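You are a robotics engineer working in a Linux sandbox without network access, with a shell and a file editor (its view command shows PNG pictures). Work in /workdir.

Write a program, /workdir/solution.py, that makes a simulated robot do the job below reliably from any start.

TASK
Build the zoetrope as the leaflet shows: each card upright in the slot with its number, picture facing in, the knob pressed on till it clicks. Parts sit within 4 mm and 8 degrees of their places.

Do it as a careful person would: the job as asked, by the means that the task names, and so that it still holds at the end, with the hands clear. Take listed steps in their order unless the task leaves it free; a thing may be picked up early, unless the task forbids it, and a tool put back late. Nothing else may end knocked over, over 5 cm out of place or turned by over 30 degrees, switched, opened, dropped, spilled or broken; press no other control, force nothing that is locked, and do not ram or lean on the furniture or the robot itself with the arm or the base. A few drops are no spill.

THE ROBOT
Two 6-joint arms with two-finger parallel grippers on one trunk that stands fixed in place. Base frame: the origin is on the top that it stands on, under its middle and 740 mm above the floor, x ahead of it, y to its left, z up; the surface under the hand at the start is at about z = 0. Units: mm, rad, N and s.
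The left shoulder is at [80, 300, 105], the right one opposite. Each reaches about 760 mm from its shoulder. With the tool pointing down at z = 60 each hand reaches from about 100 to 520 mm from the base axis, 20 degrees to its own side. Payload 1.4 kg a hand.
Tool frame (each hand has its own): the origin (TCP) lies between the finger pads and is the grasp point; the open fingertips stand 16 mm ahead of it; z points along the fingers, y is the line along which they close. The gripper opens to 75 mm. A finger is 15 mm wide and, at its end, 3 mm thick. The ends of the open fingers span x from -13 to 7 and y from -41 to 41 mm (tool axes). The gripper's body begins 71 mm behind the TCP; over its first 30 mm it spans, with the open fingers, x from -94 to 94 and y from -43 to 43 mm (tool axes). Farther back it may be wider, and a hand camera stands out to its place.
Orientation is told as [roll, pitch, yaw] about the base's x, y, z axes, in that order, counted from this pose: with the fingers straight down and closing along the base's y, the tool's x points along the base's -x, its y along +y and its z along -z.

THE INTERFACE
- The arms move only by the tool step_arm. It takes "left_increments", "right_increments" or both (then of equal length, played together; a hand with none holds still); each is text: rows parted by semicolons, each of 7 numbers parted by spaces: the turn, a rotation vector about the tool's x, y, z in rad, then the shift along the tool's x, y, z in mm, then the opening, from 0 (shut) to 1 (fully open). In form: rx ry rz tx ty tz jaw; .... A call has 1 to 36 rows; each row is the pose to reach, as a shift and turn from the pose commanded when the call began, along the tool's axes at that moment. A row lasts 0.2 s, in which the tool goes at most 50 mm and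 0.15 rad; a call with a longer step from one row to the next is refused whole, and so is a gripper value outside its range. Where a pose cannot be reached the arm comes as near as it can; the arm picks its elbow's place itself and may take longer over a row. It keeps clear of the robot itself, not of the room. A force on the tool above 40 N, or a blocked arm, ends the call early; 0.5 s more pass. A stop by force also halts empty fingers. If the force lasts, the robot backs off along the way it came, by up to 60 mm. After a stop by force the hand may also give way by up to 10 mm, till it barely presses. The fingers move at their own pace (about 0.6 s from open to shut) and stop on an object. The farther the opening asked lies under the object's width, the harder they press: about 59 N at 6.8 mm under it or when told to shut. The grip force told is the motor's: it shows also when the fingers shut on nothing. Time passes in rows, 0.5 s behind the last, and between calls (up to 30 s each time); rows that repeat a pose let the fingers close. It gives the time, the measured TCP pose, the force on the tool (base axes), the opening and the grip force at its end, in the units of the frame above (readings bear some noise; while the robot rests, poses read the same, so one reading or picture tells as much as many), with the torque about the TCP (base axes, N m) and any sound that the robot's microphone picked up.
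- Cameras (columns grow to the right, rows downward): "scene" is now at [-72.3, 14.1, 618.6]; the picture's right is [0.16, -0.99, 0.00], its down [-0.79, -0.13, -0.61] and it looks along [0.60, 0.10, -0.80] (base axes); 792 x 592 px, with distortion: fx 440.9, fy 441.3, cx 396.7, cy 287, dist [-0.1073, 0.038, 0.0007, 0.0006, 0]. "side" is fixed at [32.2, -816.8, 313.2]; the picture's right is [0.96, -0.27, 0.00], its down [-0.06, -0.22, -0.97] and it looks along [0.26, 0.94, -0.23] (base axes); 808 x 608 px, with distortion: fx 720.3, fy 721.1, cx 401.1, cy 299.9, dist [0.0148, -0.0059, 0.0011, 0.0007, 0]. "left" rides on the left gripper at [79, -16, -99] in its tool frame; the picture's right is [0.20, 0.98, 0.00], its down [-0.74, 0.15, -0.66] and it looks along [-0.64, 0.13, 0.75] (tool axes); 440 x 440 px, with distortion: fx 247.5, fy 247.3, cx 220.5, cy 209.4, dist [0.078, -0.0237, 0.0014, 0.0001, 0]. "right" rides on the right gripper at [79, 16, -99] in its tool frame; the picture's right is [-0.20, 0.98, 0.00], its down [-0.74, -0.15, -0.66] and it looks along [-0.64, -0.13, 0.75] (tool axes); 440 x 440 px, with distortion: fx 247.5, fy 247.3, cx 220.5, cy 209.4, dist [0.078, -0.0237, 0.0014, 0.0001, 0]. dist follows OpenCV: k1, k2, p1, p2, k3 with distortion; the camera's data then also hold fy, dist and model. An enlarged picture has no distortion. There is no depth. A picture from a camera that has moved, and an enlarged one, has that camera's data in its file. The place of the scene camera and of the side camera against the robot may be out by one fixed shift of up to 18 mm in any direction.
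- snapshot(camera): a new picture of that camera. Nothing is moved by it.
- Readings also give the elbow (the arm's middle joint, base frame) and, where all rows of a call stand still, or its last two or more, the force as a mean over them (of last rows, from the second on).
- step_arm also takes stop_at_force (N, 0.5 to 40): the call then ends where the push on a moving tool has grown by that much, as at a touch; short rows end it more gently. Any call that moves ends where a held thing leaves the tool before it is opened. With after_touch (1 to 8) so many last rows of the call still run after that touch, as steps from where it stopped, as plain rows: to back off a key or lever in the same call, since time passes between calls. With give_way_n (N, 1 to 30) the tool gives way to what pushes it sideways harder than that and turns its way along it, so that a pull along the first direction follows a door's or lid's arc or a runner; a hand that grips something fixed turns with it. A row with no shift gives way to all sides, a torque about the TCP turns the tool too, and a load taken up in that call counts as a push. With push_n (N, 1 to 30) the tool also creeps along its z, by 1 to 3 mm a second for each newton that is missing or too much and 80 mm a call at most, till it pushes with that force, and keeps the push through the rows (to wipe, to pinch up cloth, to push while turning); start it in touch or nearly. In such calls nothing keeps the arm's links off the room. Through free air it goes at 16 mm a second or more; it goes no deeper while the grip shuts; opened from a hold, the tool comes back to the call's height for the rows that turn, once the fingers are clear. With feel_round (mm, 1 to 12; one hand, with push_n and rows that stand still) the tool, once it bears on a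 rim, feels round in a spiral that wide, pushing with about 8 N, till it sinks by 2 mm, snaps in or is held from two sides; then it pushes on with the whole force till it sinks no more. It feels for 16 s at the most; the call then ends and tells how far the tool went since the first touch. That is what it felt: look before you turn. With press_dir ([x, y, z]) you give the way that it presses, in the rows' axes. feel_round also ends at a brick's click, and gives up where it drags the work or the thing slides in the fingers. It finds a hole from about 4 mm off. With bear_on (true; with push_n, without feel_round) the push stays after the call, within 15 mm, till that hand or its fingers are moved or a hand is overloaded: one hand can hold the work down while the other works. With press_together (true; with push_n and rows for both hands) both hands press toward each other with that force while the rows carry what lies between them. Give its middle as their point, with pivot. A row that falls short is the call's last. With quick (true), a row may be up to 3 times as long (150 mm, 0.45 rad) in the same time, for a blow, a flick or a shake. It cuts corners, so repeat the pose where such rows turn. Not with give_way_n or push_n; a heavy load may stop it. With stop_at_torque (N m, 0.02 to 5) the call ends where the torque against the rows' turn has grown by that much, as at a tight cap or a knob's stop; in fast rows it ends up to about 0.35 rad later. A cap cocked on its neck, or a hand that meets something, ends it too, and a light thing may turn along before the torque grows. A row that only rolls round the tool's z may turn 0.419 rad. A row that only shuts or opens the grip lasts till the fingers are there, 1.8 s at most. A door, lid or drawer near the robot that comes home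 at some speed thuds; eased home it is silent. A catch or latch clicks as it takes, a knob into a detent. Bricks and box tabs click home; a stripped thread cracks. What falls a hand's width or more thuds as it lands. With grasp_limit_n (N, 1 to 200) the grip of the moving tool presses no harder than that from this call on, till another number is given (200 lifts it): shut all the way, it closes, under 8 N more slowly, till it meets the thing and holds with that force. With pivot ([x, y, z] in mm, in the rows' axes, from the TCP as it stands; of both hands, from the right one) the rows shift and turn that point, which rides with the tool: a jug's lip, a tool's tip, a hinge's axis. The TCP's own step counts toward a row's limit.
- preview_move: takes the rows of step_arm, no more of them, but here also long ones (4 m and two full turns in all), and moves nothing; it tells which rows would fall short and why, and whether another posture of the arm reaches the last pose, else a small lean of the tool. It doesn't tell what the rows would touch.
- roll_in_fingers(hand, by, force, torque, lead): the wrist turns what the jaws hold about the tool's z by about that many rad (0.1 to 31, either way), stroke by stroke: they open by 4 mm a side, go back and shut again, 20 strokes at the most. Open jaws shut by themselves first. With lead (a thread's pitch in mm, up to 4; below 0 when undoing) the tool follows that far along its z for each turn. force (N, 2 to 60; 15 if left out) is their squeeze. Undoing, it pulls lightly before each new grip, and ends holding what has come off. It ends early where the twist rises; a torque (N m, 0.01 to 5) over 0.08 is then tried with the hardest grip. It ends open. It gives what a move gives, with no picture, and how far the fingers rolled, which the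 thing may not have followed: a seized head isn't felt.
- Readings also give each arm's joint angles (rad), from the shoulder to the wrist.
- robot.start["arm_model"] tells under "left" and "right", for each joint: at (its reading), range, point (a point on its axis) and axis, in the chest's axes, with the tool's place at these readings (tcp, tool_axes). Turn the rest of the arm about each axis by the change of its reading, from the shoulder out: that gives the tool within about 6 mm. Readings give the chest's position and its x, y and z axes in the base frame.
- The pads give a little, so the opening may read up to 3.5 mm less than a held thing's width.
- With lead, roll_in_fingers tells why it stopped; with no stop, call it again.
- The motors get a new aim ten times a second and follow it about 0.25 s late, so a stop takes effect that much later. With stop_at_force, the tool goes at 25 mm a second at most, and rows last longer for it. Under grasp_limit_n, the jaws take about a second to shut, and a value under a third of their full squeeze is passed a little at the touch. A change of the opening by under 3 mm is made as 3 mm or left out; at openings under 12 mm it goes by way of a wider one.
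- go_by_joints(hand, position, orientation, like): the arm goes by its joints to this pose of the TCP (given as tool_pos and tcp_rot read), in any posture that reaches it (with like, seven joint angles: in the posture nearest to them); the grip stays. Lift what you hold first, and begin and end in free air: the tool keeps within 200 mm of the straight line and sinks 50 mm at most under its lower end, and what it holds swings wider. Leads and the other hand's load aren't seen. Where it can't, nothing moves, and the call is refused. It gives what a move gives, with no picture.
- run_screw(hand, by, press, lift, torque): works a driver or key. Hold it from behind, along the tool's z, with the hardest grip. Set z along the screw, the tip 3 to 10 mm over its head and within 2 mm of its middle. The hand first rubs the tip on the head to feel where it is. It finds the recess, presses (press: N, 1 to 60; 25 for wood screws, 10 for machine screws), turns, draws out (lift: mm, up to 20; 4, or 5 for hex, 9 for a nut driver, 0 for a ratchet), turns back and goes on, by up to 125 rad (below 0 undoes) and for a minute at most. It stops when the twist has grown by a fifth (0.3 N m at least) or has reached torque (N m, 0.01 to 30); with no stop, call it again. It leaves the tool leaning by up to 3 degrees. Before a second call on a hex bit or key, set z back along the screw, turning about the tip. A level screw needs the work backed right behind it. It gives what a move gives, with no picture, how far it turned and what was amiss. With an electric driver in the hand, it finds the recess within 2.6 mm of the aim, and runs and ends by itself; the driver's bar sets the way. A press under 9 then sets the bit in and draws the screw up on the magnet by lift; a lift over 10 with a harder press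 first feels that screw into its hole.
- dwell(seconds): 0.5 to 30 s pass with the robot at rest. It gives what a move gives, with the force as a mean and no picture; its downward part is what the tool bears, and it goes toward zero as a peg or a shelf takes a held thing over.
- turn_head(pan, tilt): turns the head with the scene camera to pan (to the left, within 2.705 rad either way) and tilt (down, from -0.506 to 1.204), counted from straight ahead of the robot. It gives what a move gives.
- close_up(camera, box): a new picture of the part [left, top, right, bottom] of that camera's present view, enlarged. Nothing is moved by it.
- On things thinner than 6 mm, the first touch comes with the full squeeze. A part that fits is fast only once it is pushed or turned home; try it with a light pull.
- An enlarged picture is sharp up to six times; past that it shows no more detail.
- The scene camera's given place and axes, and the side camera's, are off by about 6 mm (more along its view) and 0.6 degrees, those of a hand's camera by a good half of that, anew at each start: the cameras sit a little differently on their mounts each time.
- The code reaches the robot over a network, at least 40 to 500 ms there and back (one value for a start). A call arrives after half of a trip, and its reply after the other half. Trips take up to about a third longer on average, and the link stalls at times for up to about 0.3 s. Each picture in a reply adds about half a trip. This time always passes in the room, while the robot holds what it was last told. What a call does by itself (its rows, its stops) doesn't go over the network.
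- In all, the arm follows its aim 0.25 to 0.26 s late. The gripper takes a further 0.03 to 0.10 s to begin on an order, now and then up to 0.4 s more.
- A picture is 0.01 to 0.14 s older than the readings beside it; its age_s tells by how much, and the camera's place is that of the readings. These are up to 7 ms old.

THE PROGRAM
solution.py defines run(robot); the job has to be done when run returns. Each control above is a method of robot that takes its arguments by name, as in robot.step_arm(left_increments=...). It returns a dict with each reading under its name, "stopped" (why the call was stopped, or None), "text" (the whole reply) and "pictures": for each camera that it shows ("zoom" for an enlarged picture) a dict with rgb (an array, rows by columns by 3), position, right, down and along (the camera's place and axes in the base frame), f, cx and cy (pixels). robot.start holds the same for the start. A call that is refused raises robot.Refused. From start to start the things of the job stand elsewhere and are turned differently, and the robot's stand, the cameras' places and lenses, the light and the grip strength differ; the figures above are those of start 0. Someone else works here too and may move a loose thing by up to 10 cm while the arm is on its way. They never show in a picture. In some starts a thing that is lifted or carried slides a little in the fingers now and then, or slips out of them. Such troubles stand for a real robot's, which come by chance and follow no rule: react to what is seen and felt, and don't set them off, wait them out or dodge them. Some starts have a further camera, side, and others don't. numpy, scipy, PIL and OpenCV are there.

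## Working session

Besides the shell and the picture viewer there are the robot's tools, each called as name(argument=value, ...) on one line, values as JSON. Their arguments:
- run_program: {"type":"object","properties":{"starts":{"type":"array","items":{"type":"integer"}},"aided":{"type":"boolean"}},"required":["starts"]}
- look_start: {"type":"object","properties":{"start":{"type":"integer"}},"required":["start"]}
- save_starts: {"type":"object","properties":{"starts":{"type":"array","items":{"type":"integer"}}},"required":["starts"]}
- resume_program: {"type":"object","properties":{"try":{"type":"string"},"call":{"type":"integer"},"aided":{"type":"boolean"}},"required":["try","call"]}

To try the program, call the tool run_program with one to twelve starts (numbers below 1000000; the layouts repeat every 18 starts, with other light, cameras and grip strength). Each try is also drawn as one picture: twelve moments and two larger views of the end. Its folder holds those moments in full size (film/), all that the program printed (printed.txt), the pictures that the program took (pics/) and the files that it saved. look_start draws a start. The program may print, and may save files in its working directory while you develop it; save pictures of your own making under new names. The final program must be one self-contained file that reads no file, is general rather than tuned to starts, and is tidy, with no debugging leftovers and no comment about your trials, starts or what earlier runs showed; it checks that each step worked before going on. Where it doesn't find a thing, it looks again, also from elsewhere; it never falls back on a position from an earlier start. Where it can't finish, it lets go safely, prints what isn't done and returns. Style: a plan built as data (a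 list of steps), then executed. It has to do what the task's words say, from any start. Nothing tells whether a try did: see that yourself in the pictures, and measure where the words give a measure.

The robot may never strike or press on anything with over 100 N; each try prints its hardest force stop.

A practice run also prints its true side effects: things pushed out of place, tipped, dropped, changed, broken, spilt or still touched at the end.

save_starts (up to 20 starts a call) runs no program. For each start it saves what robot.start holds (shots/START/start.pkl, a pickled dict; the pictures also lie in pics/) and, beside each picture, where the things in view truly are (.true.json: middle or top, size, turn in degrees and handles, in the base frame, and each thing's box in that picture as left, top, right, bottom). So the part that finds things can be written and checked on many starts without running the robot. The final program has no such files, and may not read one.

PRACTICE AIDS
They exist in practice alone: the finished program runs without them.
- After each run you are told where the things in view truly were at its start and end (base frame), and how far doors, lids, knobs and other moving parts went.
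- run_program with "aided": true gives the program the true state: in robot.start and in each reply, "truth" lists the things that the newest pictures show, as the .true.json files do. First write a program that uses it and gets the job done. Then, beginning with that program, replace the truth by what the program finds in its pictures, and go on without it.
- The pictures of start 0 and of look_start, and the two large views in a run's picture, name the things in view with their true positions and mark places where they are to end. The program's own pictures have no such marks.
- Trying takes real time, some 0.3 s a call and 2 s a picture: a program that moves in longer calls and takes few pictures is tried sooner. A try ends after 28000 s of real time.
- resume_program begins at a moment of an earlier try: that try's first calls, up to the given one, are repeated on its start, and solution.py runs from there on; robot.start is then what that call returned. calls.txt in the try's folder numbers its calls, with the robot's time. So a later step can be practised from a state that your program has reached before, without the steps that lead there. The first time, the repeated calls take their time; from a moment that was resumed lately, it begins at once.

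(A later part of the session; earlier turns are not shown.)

```bash
cd /workdir && cat src/f_rig.py src/g_eyes.py
```

```text
# ---------------------------------------------------------------- moving

PARKED = {side: frame(tool_axes(1.35 * s, 0.6), (120, 560 * s, 260)) for side, s in SIDES.items()}


class Trouble(Exception):
    """Something did not go as it should."""


def joint_margin(q):
    return -1.0 if q is None else float(min((q - Q_LOW).min(), (Q_HIGH - q).min()))


def stride(A, B):
    """The length of a move in mm, a turn counting by its arc at 330 mm."""
    step = inv(A) @ B
    return max(norm(step[:3, 3]), 330 * norm(rotvec(step[:3, :3])))


def paced(side, path, pace):
    """A joint path cut into rows of at most `pace` mm, with a gentle start and end."""
    poses = [forward(side, q) for q in path]
    way = np.cumsum([0] + [stride(A, B) / pace + 1e-6 for A, B in zip(poses, poses[1:])])
    speeds = np.ones(math.ceil(way[-1]) + 1)
    speeds[[0, -1]] = 0.5
    return np.array([np.interp(np.cumsum(speeds) / speeds.sum() * way[-1], way, joint) for joint in np.transpose(path)]).T


def drawn_back(side, q, level, back):
    """A posture like q, with the hand at least at a height and nearer to the shoulder."""
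    T = forward(side, q)
    T = raised(T, max(0, level - T[2, 3]))
    for pull in range(back, 400, 30):
        new = inverse(side, frame(None, -pull * rot(EZ * q[0])[:, 0]) @ T)
        if new is not None:
            return np.clip(new, Q_LOW + 0.03, Q_HIGH - 0.03)
    return q


def gap(bodies, cloud, least=40.0):
    for T, shape in bodies:
        X = cloud - apply(T, shape.middle)
        X = apply(inv(T), cloud[dots(X, X) < (shape.radius + max(least, 0)) ** 2])
        if len(X):
            least = min(least, *(solid.distance(X).min() for solid in shape.solids))
    return least


class Arm:
    """One arm's last orders and readings, and what its joints lag by."""

    def __init__(self, side):
        self.side, self.camera, self.held = side, camera_shape(side), None
        self.aim, self.in_step, self.jaw, self.width = None, False, FULL_OPENING, FULL_OPENING
        self.sag, self.friction = np.zeros(6), np.array([1.5, 3.5, 3.5, 9, 7, 8]) / 1000

    def row(self, T):
        step = inv(self.aim) @ T
        return " ".join(f"{v:.5f}" for v in (*rotvec(step[:3, :3]), *step[:3, 3], self.jaw / FULL_OPENING))


class Rig:
    """The robot's arms and cameras, tied to the belief."""

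    def __init__(self, robot):
        self.robot, self.belief, self.lenses, self.heard = robot, Belief(), {}, ""
        self.arms = {side: Arm(side) for side in SIDES}
        self.at = self.belief.at
        for camera in ("scene", *SIDES):
            picture = robot.start["pictures"].get(camera) or robot.snapshot(camera=camera)["pictures"][camera]
            self.lenses[camera] = (*lens_of(picture), np.array(picture["rgb"].shape[1::-1]))
            if camera in SIDES:
                pose = pose_of(camera, robot.start)
                self.belief.put_arm(camera, inverse(camera, pose), inv(pose) @ camera_frame(picture))
                self.arms[camera].aim = pose
            else:
                self.belief.put("mast", None, frame(), doubt_of(0, 9))
                self.belief.put("head", "mast", camera_frame(picture))
                self.belief.put("scene camera", "head", frame(), doubt_of(0.012, (5, 5, 8)))
        self.read(robot.start)

    def read(self, reply):
        self.reply = reply
        self.heard += str(reply.get("heard", ""))
        for side, arm in self.arms.items():
            q = inverse(side, pose_of(side, reply))
            self.belief.moved(side, joints_of(side, reply) if q is None else q)
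            arm.width = reply[side + "_width"]

    # Room

    def arm_bodies(self, side, q=None, width=None):
        """Hand, camera, wrist, forearm, upper arm and base, as (frame, shape)."""
        belief, arm = self.belief, self.arms[side]
        *points, T = links(side, (belief.joints[side] if q is None else q) + belief.offsets[side])
        foot = belief.place[side + " foot"] @ frame(None, -FOOT[side])
        hand = foot @ T @ belief.place[side + " wrist"] @ belief.place[side]
        limbs = [(foot @ pointing(a, b), shape) for a, b, shape in zip(points, points[1:], LINKS)]
        fingers = hand_shape(round(arm.width if width is None else width, 1))
        return [(hand, fingers), (hand, arm.camera), *limbs[::-1], (frame(None, FOOT[side] * (1, 1, 0)), ARM_BASE)]

    def things(self, but=()):
        return [(self.at(name), shape) for name, shape in self.belief.shape.items() if name not in but]

    def obstacles(self, but=(), arm=None):
        bodies = self.things(but) + (self.arm_bodies(arm) if arm else [])
        return np.vstack([apply(T, shape.cloud) for T, shape in bodies])

    def floor(self, X, margin=0.0):
        if "board" not in self.belief.shape:
            return np.zeros(np.shape(X)[:-1])
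        board = self.at("board")
        over = (np.abs(apply(inv(board), X)[..., :2]) < BOARD_HALF + margin).all(-1)
        return board[2, 3] - BOARD_THICK * ~over

    def headroom(self, bodies, margin=1.5):
        X = np.vstack([apply(T, shape.cloud) for T, shape in bodies])
        return float((X[:, 2] - self.floor(X, margin)).min())

    def own_room(self, side, q, width):
        """How much nearer the robot would let a hand come to its own body."""
        shoulder, elbow, wrist, cross, T = links(side, q)
        own = np.vstack([MAST.cloud, ARM_BASE.cloud + FOOT[side] * (1, 1, 0), rod(shoulder, elbow, 30, 12)])
        return gap([(T, hand_shape(round(width, 1))), (T, self.arms[side].camera), (pointing(wrist, cross), LINKS[2])], own, 60) - 18

    def room(self, side, q, cloud, width):
        """The clearance of an arm and its load in a posture."""
        bodies, held = self.arm_bodies(side, q, width)[:4], self.arms[side].held
        if held:
            bodies.append((bodies[0][0] @ self.belief.place[held], self.belief.shape[held]))
        return min(gap(bodies, cloud), self.headroom(bodies), 2 * self.own_room(side, q, width))

    # Moving

    def take_aim(self, side, rise=0.0):
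        """Orders a pose outright, since rows count from the last order, which is unknown at first and after a stop."""
        q = self.belief.joints[side]
        T = forward(side, drawn_back(side, q, forward(side, q)[2, 3] + rise, 0))
        angles = Rotation.from_matrix(T[:3, :3] @ DOWN).as_euler("xyz")
        self.read(self.robot.go_by_joints(hand=side, position=T[:3, 3].tolist(), orientation=angles.tolist()))
        self.arms[side].aim, self.arms[side].in_step = T, True

    def drive(self, side, path, pace=34.0, jaw=None, free=True, rest=None, press=0.0, start=None):
        """Follows a joint path, making up for the joints' friction, lateness and load; at its end it may press down (N)."""
        arm, way, poses = self.arms[side], np.zeros(6), []
        arm.jaw = arm.jaw if jaw is None else jaw
        start = self.belief.joints[side] if start is None else start
        rows = paced(side, [start, *path], pace)
        rest = (3 if pace > 10 else 1) if rest is None else rest
        rows = np.vstack([start, rows] + [rows[-1]] * (rest + 1))
        weight = PARTS[arm.held].weight if arm.held else 0.0
        for before, q, after in zip(rows, rows[1:], rows[2:]):
            way = np.clip(way + (q - before) / 0.0008, -1, 1)
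            load = give(side, q, PAD, EZ * (weight - press * (q == before).all()))
            aim = q + arm.sag + arm.friction * way + LATENESS * (after - before) / 2 + load
            poses.append(forward(side, np.clip(aim, Q_LOW, Q_HIGH)))
        self.send(side, poses)
        if free:
            miss = np.clip(rows[-1] - self.belief.joints[side], -0.008, 0.008) * (np.abs(way) == 1)
            arm.sag += 0.3 * miss
            arm.friction = np.clip(arm.friction + 0.12 * miss * way, 0, 0.03)

    def send(self, side, poses, **options):
        arm, rows = self.arms[side], []
        for A, B in zip([arm.aim, *poses], poses):
            n = math.ceil(stride(A, B) / 48 + 1e-6)
            rows += [blend(A, B, (k + 1) / n) for k in range(n)]
        while rows:
            call, rows = rows[:36], rows[36:]
            self.read(self.robot.step_arm(**{side + "_increments": "; ".join(map(arm.row, call))}, **options))
            arm.aim = call[-1]
            if self.reply["stopped"] or "out of reach" in self.reply["text"]:
                arm.aim, arm.in_step = pose_of(side, self.reply), False
                raise Trouble(f"the {side} arm stopped: {self.reply['stopped'] or 'out of reach'}")

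    def grip(self, side, jaw, **options):
        arm = self.arms[side]
        arm.jaw = jaw
        self.send(side, [arm.aim] * 2, **options)

    def line(self, side, *goals, **options):
        """Takes the hand along straight lines through true poses."""
        poses, path = (self.at(side), *goals), []
        for A, B in zip(poses, poses[1:]):
            n = math.ceil(stride(A, B) / 8 + 0.01)
            path += [self.belief.joints_for(side, blend(A, B, (k + 1) / n)) for k in range(n)]
        if min(map(joint_margin, path)) < -0.05:
            raise Trouble(f"the {side} arm can't reach")
        self.drive(side, path, **options)

    def route(self, side, goal, jaw):
        """The shortest of some joint paths, rising ever higher, that keeps clear of everything."""
        start, arm = self.belief.joints[side], self.arms[side]
        cloud, width = self.obstacles([arm.held], other(side)), arm.width if jaw is None else jaw
        ends = [(forward(side, q)[:3, 3], self.room(side, q, cloud, width)) for q in (start, goal)]

        def clear(q, margin):
            p = forward(side, q)[:3, 3]
            return self.room(side, q, cloud, width) > min(margin, *(room - 3 + margin * math.dist(p, end) / 200 for end, room in ends))

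        top = max(end[2] for end, _ in ends)
        detours = sorted(product((0, 40, 90, 150, 220), (0, 70, 150)), key=sum)
        for margin, (rise, back) in product((25, 12), [(-1000, 0)] + detours):
            stops = [start, drawn_back(side, start, top + rise, back), drawn_back(side, goal, top + rise, back), goal]
            path = [q for a, b in zip(stops, stops[1:]) for q in np.linspace(a, b, math.ceil(norm(b - a) / 0.05) + 1)[1:]]
            if all(clear(q, margin) for q in path[2::4] + path):
                return path + [goal]
        return None

    def travel(self, side, T, jaw=None, **options):
        goal = self.belief.joints_for(side, T)
        if joint_margin(goal) < -0.1:
            raise Trouble(f"the {side} arm can't reach")
        goal = np.clip(goal, Q_LOW + 0.02, Q_HIGH - 0.02)
        path = self.route(side, goal, jaw)
        if not path and T is not PARKED[side]:
            self.park(other(side))
            path = self.route(side, goal, jaw)
        if not path:
            raise Trouble(f"the {side} arm has no clear way")
        self.drive(side, path, jaw=jaw, **options)

    def park(self, side, **options):
        if stride(PARKED[side], self.at(side)) > 40:
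            self.travel(side, PARKED[side], **options)


# ---------------------------------------------------------------- keeping known things in sight

class Eyes(Rig):
    """Takes pictures and corrects the belief by the outlines that they show."""

    def picture(self, camera, X=None, margin=0.0):
        """A new view, enlarged to hold the points X with a margin (mm) where that pays."""
        K, dist, size = self.lenses[camera]
        if X is not None:
            Y = apply(inv(self.at(camera + " camera")), X)
            depth = np.maximum(Y[:, 2:], 30)
            xy = np.clip(np.vstack([(Y[:, :2] + s * margin) / depth for s in (-1, 1)]), -1.1, 1.1)
            uv = cv2.projectPoints(np.insert(xy, 2, 1, axis=1), np.zeros(3), np.zeros(3), K, dist)[0][:, 0].clip(0, size)
            half = size * max(1 / 6, (np.ptp(uv, axis=0) / size).max()) / 2
            if half[0] < 0.45 * size[0]:
                middle = np.clip((uv.min(0) + uv.max(0)) / 2, half, size - half)
                box = [int(v) for v in (*(middle - half), *(middle + half))]
                return View(self.robot.close_up(camera=camera, box=box)["pictures"]["zoom"], camera)
        return View(self.robot.snapshot(camera=camera)["pictures"][camera], camera)

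    def screens(self, camera, name=None):
        """All that may hide a thing from a camera, as (frame in the camera's, shape, margin)."""
        screens = [(T, body, 1.0) for T, body in self.things((name, "board"))]
        for side in SIDES:
            hand, *rest = self.arm_bodies(side)
            screens += [(*hand, 1.0 if side in (camera, self.belief.parent.get(name)) else 4.0)] * (name != side)
            screens += [(*body, 4.0) for body in rest[2 * (side == camera):]]
        eye = inv(self.at(camera + " camera"))
        return [(eye @ T, body, grow) for T, body, grow in screens]

    def visibility(self, camera, name, shape):
        """A function that tells which points of a thing, at a pose in the camera's frame, nothing else hides."""
        screens = self.screens(camera, name)
        middles = np.array([apply(T, body.middle) for T, body, _ in screens])
        radii = np.array([body.radius + grow + shape.radius for _, body, grow in screens])

        def visible(M, P):
            aim, seen = apply(M, shape.middle), np.ones(len(P), bool)
            apart = np.linalg.norm(middles - np.clip(middles @ aim / (aim @ aim), 0, 1)[:, None] * aim, axis=1)
            for T, body, grow in (screens[k] for k in np.flatnonzero(apart < radii)):
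                X, eye = apply(inv(T) @ M, P), inv(T)[:3, 3]
                for solid in body.solids:
                    seen &= ~solid.hides(X, eye, grow)
            return seen
        return visible

    def match(self, view, name, shape, guesses=(np.eye(4),), slack=0):
        """The best match of a thing's outline from some guessed moves of it, with that guess and the match's noise."""
        M, J = self.belief.between(view.camera + " camera", name)
        visible, options = self.visibility(view.camera, name, shape), []

        def outline(pose):
            edges = shape.outline(inv(pose)[:3, 3])
            seen = visible(pose, edges[0])
            return [column[seen] for column in edges]

        for guess in guesses:
            eye, size = inv(M @ guess)[:3, 3], min(shape.radius, 80)
            far, A, rates = math.dist(eye, shape.middle), adjoint(pointing(shape.middle, eye)), adjoint(inv(guess)) @ J
            noise = A @ doubt_of(0.002 + 0.12 / size, (0.08 + far / 4000, 0.08 + far / 4000, 0.2 + 0.14 * far / size)) @ A.T
            found = match_outline(view, M @ guess, rates @ self.belief.P @ rates.T + noise + slack, outline)
            if found and found.count >= 16 and found.surprise < 40:
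                options.append((found, guess, noise))
        return max(options, key=lambda option: option[0].merit, default=(None, None, None))

    def adopt(self, view, name, found, guess, noise, slack=0):
        self.belief.shift(name, guess, slack)
        self.belief.learn(self.belief.between(view.camera + " camera", name)[1], found.information, found.pull, noise)

    def leeway(self, name):
        """How a part may have moved unnoticed: some guesses, and the doubt about each."""
        parent = self.belief.parent[name]
        if parent in SIDES:
            pads = inv(self.belief.place[name]) @ frame(None, PAD)
            guesses = [pads @ frame(rot(EY * turn)) @ inv(pads) for turn in (0, -0.15, 0.15, -0.33, 0.33)]
            return guesses, adjoint(pads) @ doubt_of((0.03, 0.07, 0.03), (5, 0.5, 5)) @ adjoint(pads).T
        if parent == "stand":
            return [frame()], doubt_of((0.02, 0.02, 0.03), (0.5, 0.5, 8))
        if parent == "disc":
            return [frame(rot(EX * turn)) for turn in (0, -0.2, 0.2)], doubt_of(0.06, (1, 2, 5))
        return [frame()], doubt_of(0.05, (8, 8, 2))

    def sight(self, view, name, least=0.36):
        """Corrects the belief by a thing's outline in a view; False if that isn't there."""
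        shape = hand_shape(self.arms[name].width) if name in SIDES else self.belief.shape[name]
        found, guess, noise = self.match(view, name, shape)
        slack, others = 0, []
        if found and shape.pattern:
            turn, fit = pattern_turn(view, found.M, shape.pattern, self.visibility(view.camera, name, shape))
            turn = wrap(turn, PARTS[name].period)
            if fit > 0.5 and abs(turn) > 0.025:
                others.append(([spun(turn + found.step[2])], doubt_of((0, 0, 0.03), 0), 0.0))
        held_afar = self.belief.parent[name] in SIDES.keys() - {view.camera}
        if name in PARTS and name != "stand" and not held_afar and not (found and found.score > 0.7 and found.surprise < 14):
            others.append((*self.leeway(name), 0.1))
        for guesses, doubt, lead in others:
            second = self.match(view, name, shape, guesses, doubt)
            if second[0] and second[0].count > 40 and second[0].merit - lead > max(0.4, found.merit if found else 0):
                (found, guess, noise), slack = second, doubt
        if not found or found.score < least:
            return False
        self.adopt(view, name, found, guess, noise, slack)
        return True

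    def look(self, camera, *names, frame_by=None):
        """Takes one picture of some things and gives the names of those that it shows."""
        X = np.vstack([apply(self.at(name), self.belief.shape[name].cloud) for name in names]) if frame_by is None else frame_by
        view = self.picture(camera, X, 8 + 3 * max(self.belief.deviation(camera + " camera", name) for name in names))
        return [name for name in names if self.sight(view, name)]
```

```bash
cd /workdir && cat src/g_find.py
```

```text
# ---------------------------------------------------------------- finding things

CELL = 2.5
TABLE = np.stack(np.meshgrid(np.arange(-20, 700, CELL), np.arange(-800, 800, CELL), 0.0, indexing="ij"), -1)[:, :, 0]


def likeness(tones, colour):
    low, high = np.transpose(colour)
    return np.clip(np.minimum(tones - low, high - tones) / 0.1 + 0.5, 0, 1).prod(-1)


def nearness(X, point):
    return 1 / (1 + dots(X - point, X - point) / 250 ** 2)


def mark_of(name):
    """The middle of a part's coloured patch."""
    return EZ * 14 if name in ("stand", *CARDS) else PARTS[name].shape.middle


def attitudes(name):
    """Groups of ways in which a part may lie, the likeliest group first, each with its doubt (rad)."""
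    around = [rot(EZ * k * math.pi / 6) for k in range(12)]
    if name in CARDS:
        flat = [turn @ rot(EY * s * math.pi / 2) for turn in around for s in (-1, 1)]
        return [([around[0], around[1], around[-1]], (0.01, 0.03, 0.2)), (flat, (0.2, 0.08, 0.08))]
    if PARTS[name].patch > 50:
        return [([np.eye(3)], (0.003, 0.003, 0.02))] + [([np.eye(3)], (0.12, 0.12, 0.02))] * (name != "stand")
    aslant = [turn @ rot(EY * 0.5) for turn in around[::2]]
    lying = [turn @ rot(EY * (math.pi / 2 if PARTS[name].reversible else 1.25)) for turn in around]
    return [([np.eye(3)], 0.015), (aslant + lying, (0.22, 0.22, 0.01))]


def read_card(view, M):
    """The name of the card at M by the number on its face, or None if that isn't plain."""
    y, z = np.meshgrid(np.arange(-14.5, 14.6, 0.33), np.arange(-8.3, 8.4, 0.33))
    face = sample(view.blurred(0.8), view.pixels(apply(M, np.stack([0 * y - 1.5, -y, z + 52.5], -1)))).mean(-1)
    inks = (inked(numeral(n, 12), np.stack([y, z], -1)[4:-4, 4:-4]) for n in NUMBERS)
    fits = [float(cv2.matchTemplate(-face, ink, cv2.TM_CCOEFF_NORMED).max()) for ink in inks]
    return CARDS[np.argmax(fits)] if max(fits) > max(0.7, sorted(fits)[-2] + 0.04) else None


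class Finder(Eyes):
    """Finds things by their colour in a wide view, and then by their outline in an enlarged one."""

    def __init__(self, robot):
        super().__init__(robot)
        self.last_seen, self.dropped = {}, set()

    def viewpoint(self, side, point, heading, dip, far):
        """The pose in which a hand's camera looks at a point, just past the fingertips."""
        R = tool_axes(heading, math.pi / 2 - dip - 0.8)
        sight = rot(EZ * heading) @ rot(EY * dip) @ EX
        return frame(R, point - far * sight - R @ self.belief.place[side + " camera"][:3, 3])

    def face(self, pan, dip=0.95):
        if math.dist((pan, dip), self.reply["head pan, tilt"]) > 0.2:
            self.read(self.robot.turn_head(pan=pan, tilt=dip))
            self.belief.place["head"] = camera_frame(self.robot.snapshot(camera="scene")["pictures"]["scene"])
            self.belief.loosen("scene camera", doubt_of(0.012, 3))

    def chart(self, camera):
        """A wide view, its colours against the table's, and the mask of what nothing known covers."""
        view = self.picture(camera)
        for name in ("stand", "board"):
            if name in self.belief.shape:
                self.sight(view, name, 0.6)
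        free = np.ones(view.rgb.shape[:2], np.uint8)
        for T, shape, _ in self.screens(camera):
            for Y in (apply(T, solid.corners) for solid in shape.solids):
                if Y[:, 2].max() > 20 and shape is not PEG:
                    cv2.fillConvexPoly(free, cv2.convexHull(view.pixels(Y[Y[:, 2] > 20]).astype(np.int32)), 0)
        free = cv2.erode(free * (view.rgb.max(-1) > 0), np.ones((3, 3)))
        logs = np.log(view.blurred(0.8) + 4) @ np.array([[0, 1, 0], [1, -1, 1], [0, 0, -1]], np.float32)
        X = TABLE[8:-60:4, 140:-140:4]
        uv = view.pixels(apply(inv(self.at(camera + " camera")), X))
        tones = sample(logs, uv) - BOARD_TONE * (self.floor(X) > self.floor(TABLE[0, 0]))[..., None]
        bare = view.shows(uv) & (sample(free, uv) > 0)
        return view, logs - np.median(tones[bare] if bare.any() else logs.reshape(-1, 3), 0).astype(np.float32), free

    def vantages(self):
        """Poses in which a hand's camera overlooks the table, each with how well it sees the table's points."""
        cloud, X = self.obstacles(), TABLE[::8, ::8]
        for side, heading, roll in product(SIDES, np.linspace(-1.2, 1.2, 7), (0, -1.7, 1.7)):
            K, _, size = self.lenses[side]
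            for reach, lean in ((200, 0.2), (330, 0.5)):
                T = frame(tool_axes(heading, lean) @ rot(EZ * roll), FOOT[side] + rot(EZ * heading) @ (reach, 0, 80))
                q = self.belief.joints_for(side, T)
                if joint_margin(q) > 0.05 and self.room(side, q, cloud, FULL_OPENING) > 30:
                    Y = apply(inv(T @ self.belief.place[side + " camera"]), X)
                    uv = (Y @ K.T)[..., :2] / np.maximum(Y[..., 2:], 1e-3) / size
                    yield side, T, ((uv > 0.1) & (uv < (0.9, 0.4))).all(-1) / (1 + (dots(Y, Y) / 450 ** 2) ** 2)

    def charts(self, near):
        """Charts from ever other places: the head, the head with the arms aside, the hands, and the head turned."""
        yield self.chart("scene")
        for side in SIDES:
            self.park(side)
        self.face(bearing(near))
        view, _, free = chart = self.chart("scene")
        yield chart
        X, vantages = TABLE[::8, ::8], list(self.vantages())
        uv = view.pixels(apply(inv(self.at("scene camera")), X))
        wanted = nearness(X, near) ** 2 * (1 - 0.85 * view.shows(uv) * sample(free, uv))
        for _ in range(7 if vantages else 0):
            side, T, seen = max(vantages, key=lambda vantage: (vantage[2] * wanted).sum())
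            wanted *= 1 - 0.95 * seen
            with suppress(Trouble):
                self.travel(side, T, FULL_OPENING)
                yield self.chart(side)
        for side in SIDES:
            self.park(side)
            self.face(0.7 * SIDES[side])
            yield self.chart("scene")

    def expected(self, name):
        """Where to begin looking for a thing."""
        if "board" not in self.belief.shape:
            return EX * 350
        return self.last_seen.get(name, apply(self.at("board"), (0, -250, 0) if name in CARDS else (-100, 150, 0)))

    def spots(self, chart, name, count):
        """The places where a chart shows patches of a thing's colour and size, best first."""
        (view, tones, free), part = chart, PARTS[name]
        like = likeness(tones, part.colour)
        if name == "washer":
            like *= np.clip(cv2.morphologyEx(tones[..., 0] - tones[..., 2], cv2.MORPH_TOPHAT, np.ones((19, 19))) / 0.2, 0, 1)
        if name in CARDS and name in self.dropped:
            like = np.maximum(like, likeness(tones, BLACKISH))
        eye = self.at(view.camera + " camera")
        X = TABLE + EZ * (self.floor(TABLE[0, 0]) + 18)
        uv = view.pixels(apply(inv(eye), X))
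        like = sample((like * free).astype(np.float32), uv) * view.shows(uv)
        inner, outer = (2 * round(width / CELL / 2) + 1 for width in (part.patch, part.patch + 50))
        within = cv2.blur(like, (inner, inner))
        about = (cv2.blur(like, (outer, outer)) * outer ** 2 - within * inner ** 2) / (outer ** 2 - inner ** 2)
        worth = cv2.GaussianBlur(within - 1.3 * about, (0, 0), inner / 6)
        worth *= 0.5 + 0.5 * nearness(X, self.expected(name))
        places = []
        while len(places) < count and worth.max() > 0.04:
            row, column = np.unravel_index(worth.argmax(), worth.shape)
            places.append(X[row, column])
            cv2.circle(worth, (int(column), int(row)), inner // 2 + 8, 0, -1)
        return places

    def lay(self, name, R, spot, eye):
        """The pose of a part that lies in a given attitude on the line of sight through a spot."""
        X = (PARTS[name].shape.cloud - mark_of(name)) @ R.T
        low = X[:, 2].min()
        for level in (self.floor(spot, 1000), self.floor(spot, -1000)):
            spot = eye + (spot - eye) * (level - low - eye[2]) / (spot - eye)[2]
            if self.floor(spot + X[X[:, 2] < low + 1].mean(0)) == level:
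                break
        return frame(R, spot - R @ mark_of(name))

    def examine(self, camera, name, spot):
        """Tries to find a thing at a spot in an enlarged view. Gives how well it fits (0..1), its pose and the view."""
        part, belief, eye = PARTS[name], self.belief, self.at(camera + " camera")
        view = self.picture(camera, apply(self.lay(name, np.eye(3), spot, eye[:3, 3]), part.shape.cloud), 35 + 25 * (name in self.dropped))
        best, visible = (0.0, None, view), self.visibility(camera, name, part.shape)
        for group, turn in attitudes(name):
            poses = [self.lay(name, R, spot, eye[:3, 3]) for R in group]
            belief.put(name, camera + " camera", inv(eye) @ poses[0])
            doubt = doubt_of(turn, (4 + part.patch / 12,) * 2 + (3 if len(group) < 4 else 6,))
            found = self.match(view, name, part.shape, [inv(poses[0]) @ T for T in poses], doubt)[0]
            fit = 1.0
            for _ in range(2 if part.shape.pattern else 0):
                if found:
                    angle, fit = pattern_turn(view, found.M, part.shape.pattern, visible)
                    belief.put(name, camera + " camera", found.M @ spun(angle))
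                    found = self.match(view, name, part.shape, slack=doubt_of(turn, 2))[0]
            if found and fit > 0.5 and found.count > 40 and min(found.merit, found.closure) > best[0] + 0.05:
                best = (min(found.merit, found.closure), eye @ found.M, view)
            if best[0] > 0.8 and not part.shape.pattern:
                break
        return best

    def settle(self, name, T, view):
        """Enters a thing that was found at T into the belief."""
        shape, level, spot = PARTS[name].shape, tilt(T) < 0.06, apply(T, mark_of(name))
        T = self.lay(name, rot(EZ * bearing(T[:3, 0])) if level else T[:3, :3], spot, self.at(view.camera + " camera")[:3, 3])
        sure = level and name != "washer" and self.floor(T[:3, 3], 12) == self.floor(T[:3, 3], -12)
        lean = 0.01 if level else 2 / shape.radius
        doubt = doubt_of((lean, lean + 0.02 * (name in CARDS), 0.05), (5, 5, 0.3 if sure else 5))
        self.belief.put(name, "board", inv(self.at("board")) @ T, doubt, shape)
        self.sight(view, name)

    def search(self, name, charts):
        for chart in charts:
            best = (0.0,)
            for spot in self.spots(chart, name, 5):
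                best = max(best, self.examine(chart[0].camera, name, spot), key=lambda option: option[0])
                if best[0] > (0.45 if name == "disc" else 0.72):
                    return best[1:]
            if best[0] > 0.55:
                return best[1:]
        raise Trouble(f"the {name} is nowhere to be seen")

    def find(self, name, *first):
        """Looks for a loose part afresh, in the charts given and then from elsewhere."""
        self.belief.shape.pop(name, None)
        self.settle(name, *self.search(name, chain(first, self.charts(self.expected(name)))))
        self.face(bearing(self.at("stand")[:3, 3]))

    def find_board(self):
        belief = self.belief
        T, view = self.search("stand", self.charts(self.expected("stand")))
        belief.put("board", None, frame(None, (*T[:2, 3], BOARD_THICK)), doubt_of((0.002, 0.002, 0.06), (15, 15, 2)), BOARD)
        belief.put("stand", "board", frame(), doubt_of(0.002, (3, 3, 0.2)), PARTS["stand"].shape)
        self.sight(view, "stand")
        self.face(bearing(T[:3, 3]))
        if "board" not in self.look("scene", "stand", "board"):
            raise Trouble("the board's edges don't show")
        self.find_leaflet()
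        for k, place in enumerate(PEG_PLACES):
            belief.put(f"peg {k}", "board", frame(None, place), shape=PEG)

    def find_leaflet(self):
        """Finds the leaflet behind the board by its print, so that the arms keep clear of it."""
        view = self.picture("scene")
        y, z = np.meshgrid(np.arange(-450, 451, 2.0), np.arange(20, 220, 2.0))
        uv = view.pixels(apply(self.belief.between("scene camera", "board")[0], np.stack([175 + 0.56 * z, y, z - 10], -1)))
        texture = (np.abs(np.diff(sample(view.blurred(0.8), uv)[..., 1], axis=0)) * view.shows(uv)[1:]).mean(0)
        middle = y[0, np.convolve(texture, np.ones(200), "same").argmax()]
        self.belief.put("leaflet", "board", frame(None, EY * middle), shape=LEAFLET)

    def find_cards(self):
        """Finds the twelve cards and reads their numbers."""
        missing = list(CARDS)
        for name in CARDS:
            self.belief.shape.pop(name, None)
            self.belief.shape.pop("holder of " + name, None)
        for chart in self.charts(self.expected(CARDS[0])):
            for spot in self.spots(chart, missing[0], len(missing) + 4):
                score, T, view = self.examine(chart[0].camera, missing[0], spot)
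                name = read_card(view, inv(self.at(view.camera + " camera")) @ T) if score > 0.5 else None
                if name in missing:
                    self.settle(name, T, view)
                    self.belief.put("holder of " + name, "board", self.belief.place[name], shape=HOLDER)
                    missing.remove(name)
                if not missing:
                    return
        raise Trouble(f"{', '.join(missing)} nowhere to be seen")
```

```bash
cd /workdir && cat src/h_plan.py
```

```text
# ---------------------------------------------------------------- choosing grasps

LEANS = np.radians([-30, -20, -10, 0, 10, 15, 20, 25, 30, 35, 40, 45, 55, 60, 65, 75, 90, 105, 120])
ROUND = [spun(k * math.pi / 12) for k in range(24)]


@dataclass
class Grasp:
    side: str
    tool: np.ndarray        # the hand's frame in the part's
    goal: np.ndarray        # where the part is let go
    cost: float
    turned_over: bool = False


def grip_frame(height, lean):
    R = tool_axes(0, lean)
    return frame(R, EZ * height - R @ PAD)


def other_way_up(name):
    return frame(rot(EX * math.pi), EZ * PARTS[name].height)


def opening_for(name):
    return PARTS[name].width + 15


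def free_length(name, tool):
    """How far over a held part's foot the spindle may reach without meeting the hand."""
    heights = np.arange(0, 150, 2.0)
    X = apply(inv(tool), np.outer(heights, EZ))
    return heights[np.min([solid.distance(X) for solid in hand_shape(PARTS[name].width).solids], 0) < 6].min(initial=150)


class Planner(Finder):
    """Chooses hands, grasps and places to put things."""

    def __init__(self, robot):
        super().__init__(robot)
        self.failed_grasps = []

    def spindle_over(self, point):
        """How far the spindle reaches over a point; nothing unless the point is on its axis."""
        x, y, z = apply(inv(self.at("stand")), point)
        return max(SPINDLE_TIP - z, 0.0) if math.hypot(x, y) < 12 else 0.0

    def strain(self, side, T, width, cloud):
        """How awkward a pose is for a hand; infinite where it can't be taken."""
        q = self.belief.joints_for(side, T)
        if joint_margin(q) < 0.05 or q[2] < 0.6:
            return math.inf
        bodies = self.arm_bodies(side, q, width)[:4]
        rooms = (gap(bodies, cloud, 20) - 1, self.own_room(side, q, width) / 4, self.headroom(bodies[1:]) / 3 - 2)
        if min(rooms) <= 0 or self.headroom(bodies[:1]) < -1.2:
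            return math.inf
        posture = 0.15 / joint_margin(q) + 0.3 / (q[2] - 0.5) + 0.6 * q[4] ** 2 + 0.3 * q[5] ** 2
        return posture + sum(3 / room for room in rooms) + 0.5 * max(0.7 - self.headroom(bodies[:1], 5), 0)

    def rater(self, name, but=()):
        """A function for the strain of a pose and of the way down to it, which remembers its answers."""
        cloud, known = self.obstacles(("board", *but)), {}

        def rate(side, T, rise):
            key = (side, rise, (T[:3].round(2) + 0.0).tobytes())
            if key not in known:
                known[key] = self.strain(side, raised(T, rise), opening_for(name), cloud)
                if known[key] < math.inf:
                    known[key] += self.strain(side, T, opening_for(name), cloud)
            return known[key]
        return rate

    def best_goal(self, name, side, tool, goals, rate):
        """The cost of the easiest of a held part's allowed end poses, and that pose."""
        spindle = self.spindle_over(goals[0][:3, 3])
        drop = max(4.0, spindle - free_length(name, tool)) if spindle else 0.0
        rise = round(spindle - drop + 20) if spindle else 35
        return min(((rate(side, raised(goal, drop) @ tool, rise) + drop / 15, goal) for goal in goals), key=lambda option: option[0])

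    def choose(self, name, goals, start=None, rate=None):
        """The best grasp by which a part gets from where it lies to one of the goals, or None."""
        part, grasps, ends = PARTS[name], [], {}
        rate = rate or self.rater(name, [name])
        start = self.at(name) if start is None else start
        for side, over, lean, turn in product(SIDES, {False, part.reversible}, LEANS, ROUND[6::12] if name in CARDS else ROUND):
            tool = turn @ grip_frame(part.grip, lean)
            T = (start @ other_way_up(name) if over else start) @ tool
            cost = rate(side, T, 40) if T[2, 2] < -0.6 else math.inf
            if cost < math.inf:
                cost += 2 * lean ** 2 + 25 * T[2, 1] ** 2 + sum(4 * (side == hand and stride(T, failed) < 60) for hand, failed in self.failed_grasps)
                key = (side, lean) if len(goals) == len(ROUND) else len(ends)
                if key not in ends:
                    end_cost, goal = self.best_goal(name, side, tool, goals, rate)
                    ends[key] = (end_cost, goal @ turn)
                grasps.append(Grasp(side, tool, ends[key][1] @ inv(turn), cost + ends[key][0], over))
        return min((grasp for grasp in grasps if grasp.cost < math.inf), key=lambda grasp: grasp.cost, default=None)

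    def free_spots(self, name):
        """Some level places with room about them, in easy reach."""
        radius, X = PARTS[name].shape.radius, apply(self.at("board"), block(range(-240, 160, 20), range(-400, 401, 20), [0]))
        X = X[self.floor(X, radius + 15) == self.floor(X, -radius - 15)] * (1, 1, 0)
        room = cKDTree(self.obstacles([name, "board"])[:, :2]).query(X[:, :2])[0] - radius
        reach = np.min([np.linalg.norm((X - foot)[:, :2], axis=1) for foot in FOOT.values()], 0)
        cost = 0.6 * np.abs(reach - 290) + 0.1 * np.linalg.norm(X - self.at(name)[:3, 3], axis=1) - np.minimum(room, 90)
        spots = []
        for k in np.argsort(cost):
            if len(spots) < 4 and room[k] > 20 and all(math.dist(X[k], spot) > 90 for spot in spots):
                spots.append(X[k])
        return spots

    def detour(self, name, goals):
        """A grasp that takes a part to a free spot, upright if it can be, from where it can be taken to a goal."""
        spots = self.free_spots(name)
        for spot in spots:
            upright = [raised(frame(None, spot), self.floor(spot)) @ turn for turn in ROUND]
            grasp = self.choose(name, upright)
            if grasp and self.choose(name, goals, upright[0]):
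                return grasp
        for spot in spots:
            poses = [self.lay(name, (turn @ self.at(name))[:3, :3], spot, spot + 1000 * EZ) for turn in ROUND[::2]]
            grasps = [grasp for grasp in (self.choose(name, [T]) for T in poses) if grasp]
            options = [(grasp.cost + onward.cost, grasp) for grasp in grasps for onward in [self.choose(name, goals, grasp.goal)] if onward]
            if options:
                return min(options, key=lambda option: option[0])[1]
        self.belief.shape.pop(name)
        raise Trouble(f"no hand can take the {name} as it lies")

    def watch_from(self, side, point, busy):
        """Puts a hand where its camera sees a point from beside the other hand, and is clear of its `busy` poses."""
        worker = other(side)
        postures = [q for q in (self.belief.joints_for(worker, T) for T in busy) if q is not None]
        postures += [(a + b) / 2 for a, b in zip(postures, postures[1:])]
        arm = np.vstack([apply(T, shape.cloud) for q in (None, *postures) for T, shape in self.arm_bodies(worker, q)])
        cloud, mount = self.obstacles(["board"]), self.belief.place[side + " camera"]
        own_view = bearing(point - apply(busy[-1], self.belief.place[worker + " camera"][:3, 3]))

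        def cost(T):
            strain, sight = self.strain(side, T, FULL_OPENING, cloud), point - apply(T, mount[:3, 3])
            if strain == math.inf or not 0.95 < unit(sight) @ (T @ mount)[:3, 2]:
                return math.inf
            apart = gap(self.arm_bodies(side, self.belief.joints_for(side, T))[:4], arm, 100)
            angle = abs(wrap(bearing(sight) - own_view, math.pi))
            return strain / 2 + (100 / max(apart, 1)) ** 2 + 2 * (angle - 1.15) ** 2 + norm(sight) / 200 - 2 * unit(sight)[2]

        outward = bearing(point - FOOT[side])
        poses = [self.viewpoint(side, point, outward + turn, dip, far)
                 for turn, dip, far in product((-0.6, -0.3, 0, 0.3, 0.6), (0.35, 0.55), (290, 350, 420))]
        best = min(poses, key=cost)
        if cost(best) > 14:
            self.park(side)
        elif cost(self.at(side)) > cost(best) + 0.8 or math.dist(self.at(side + " camera")[:3, 3], point) < 260:
            self.travel(side, best, FULL_OPENING)
```

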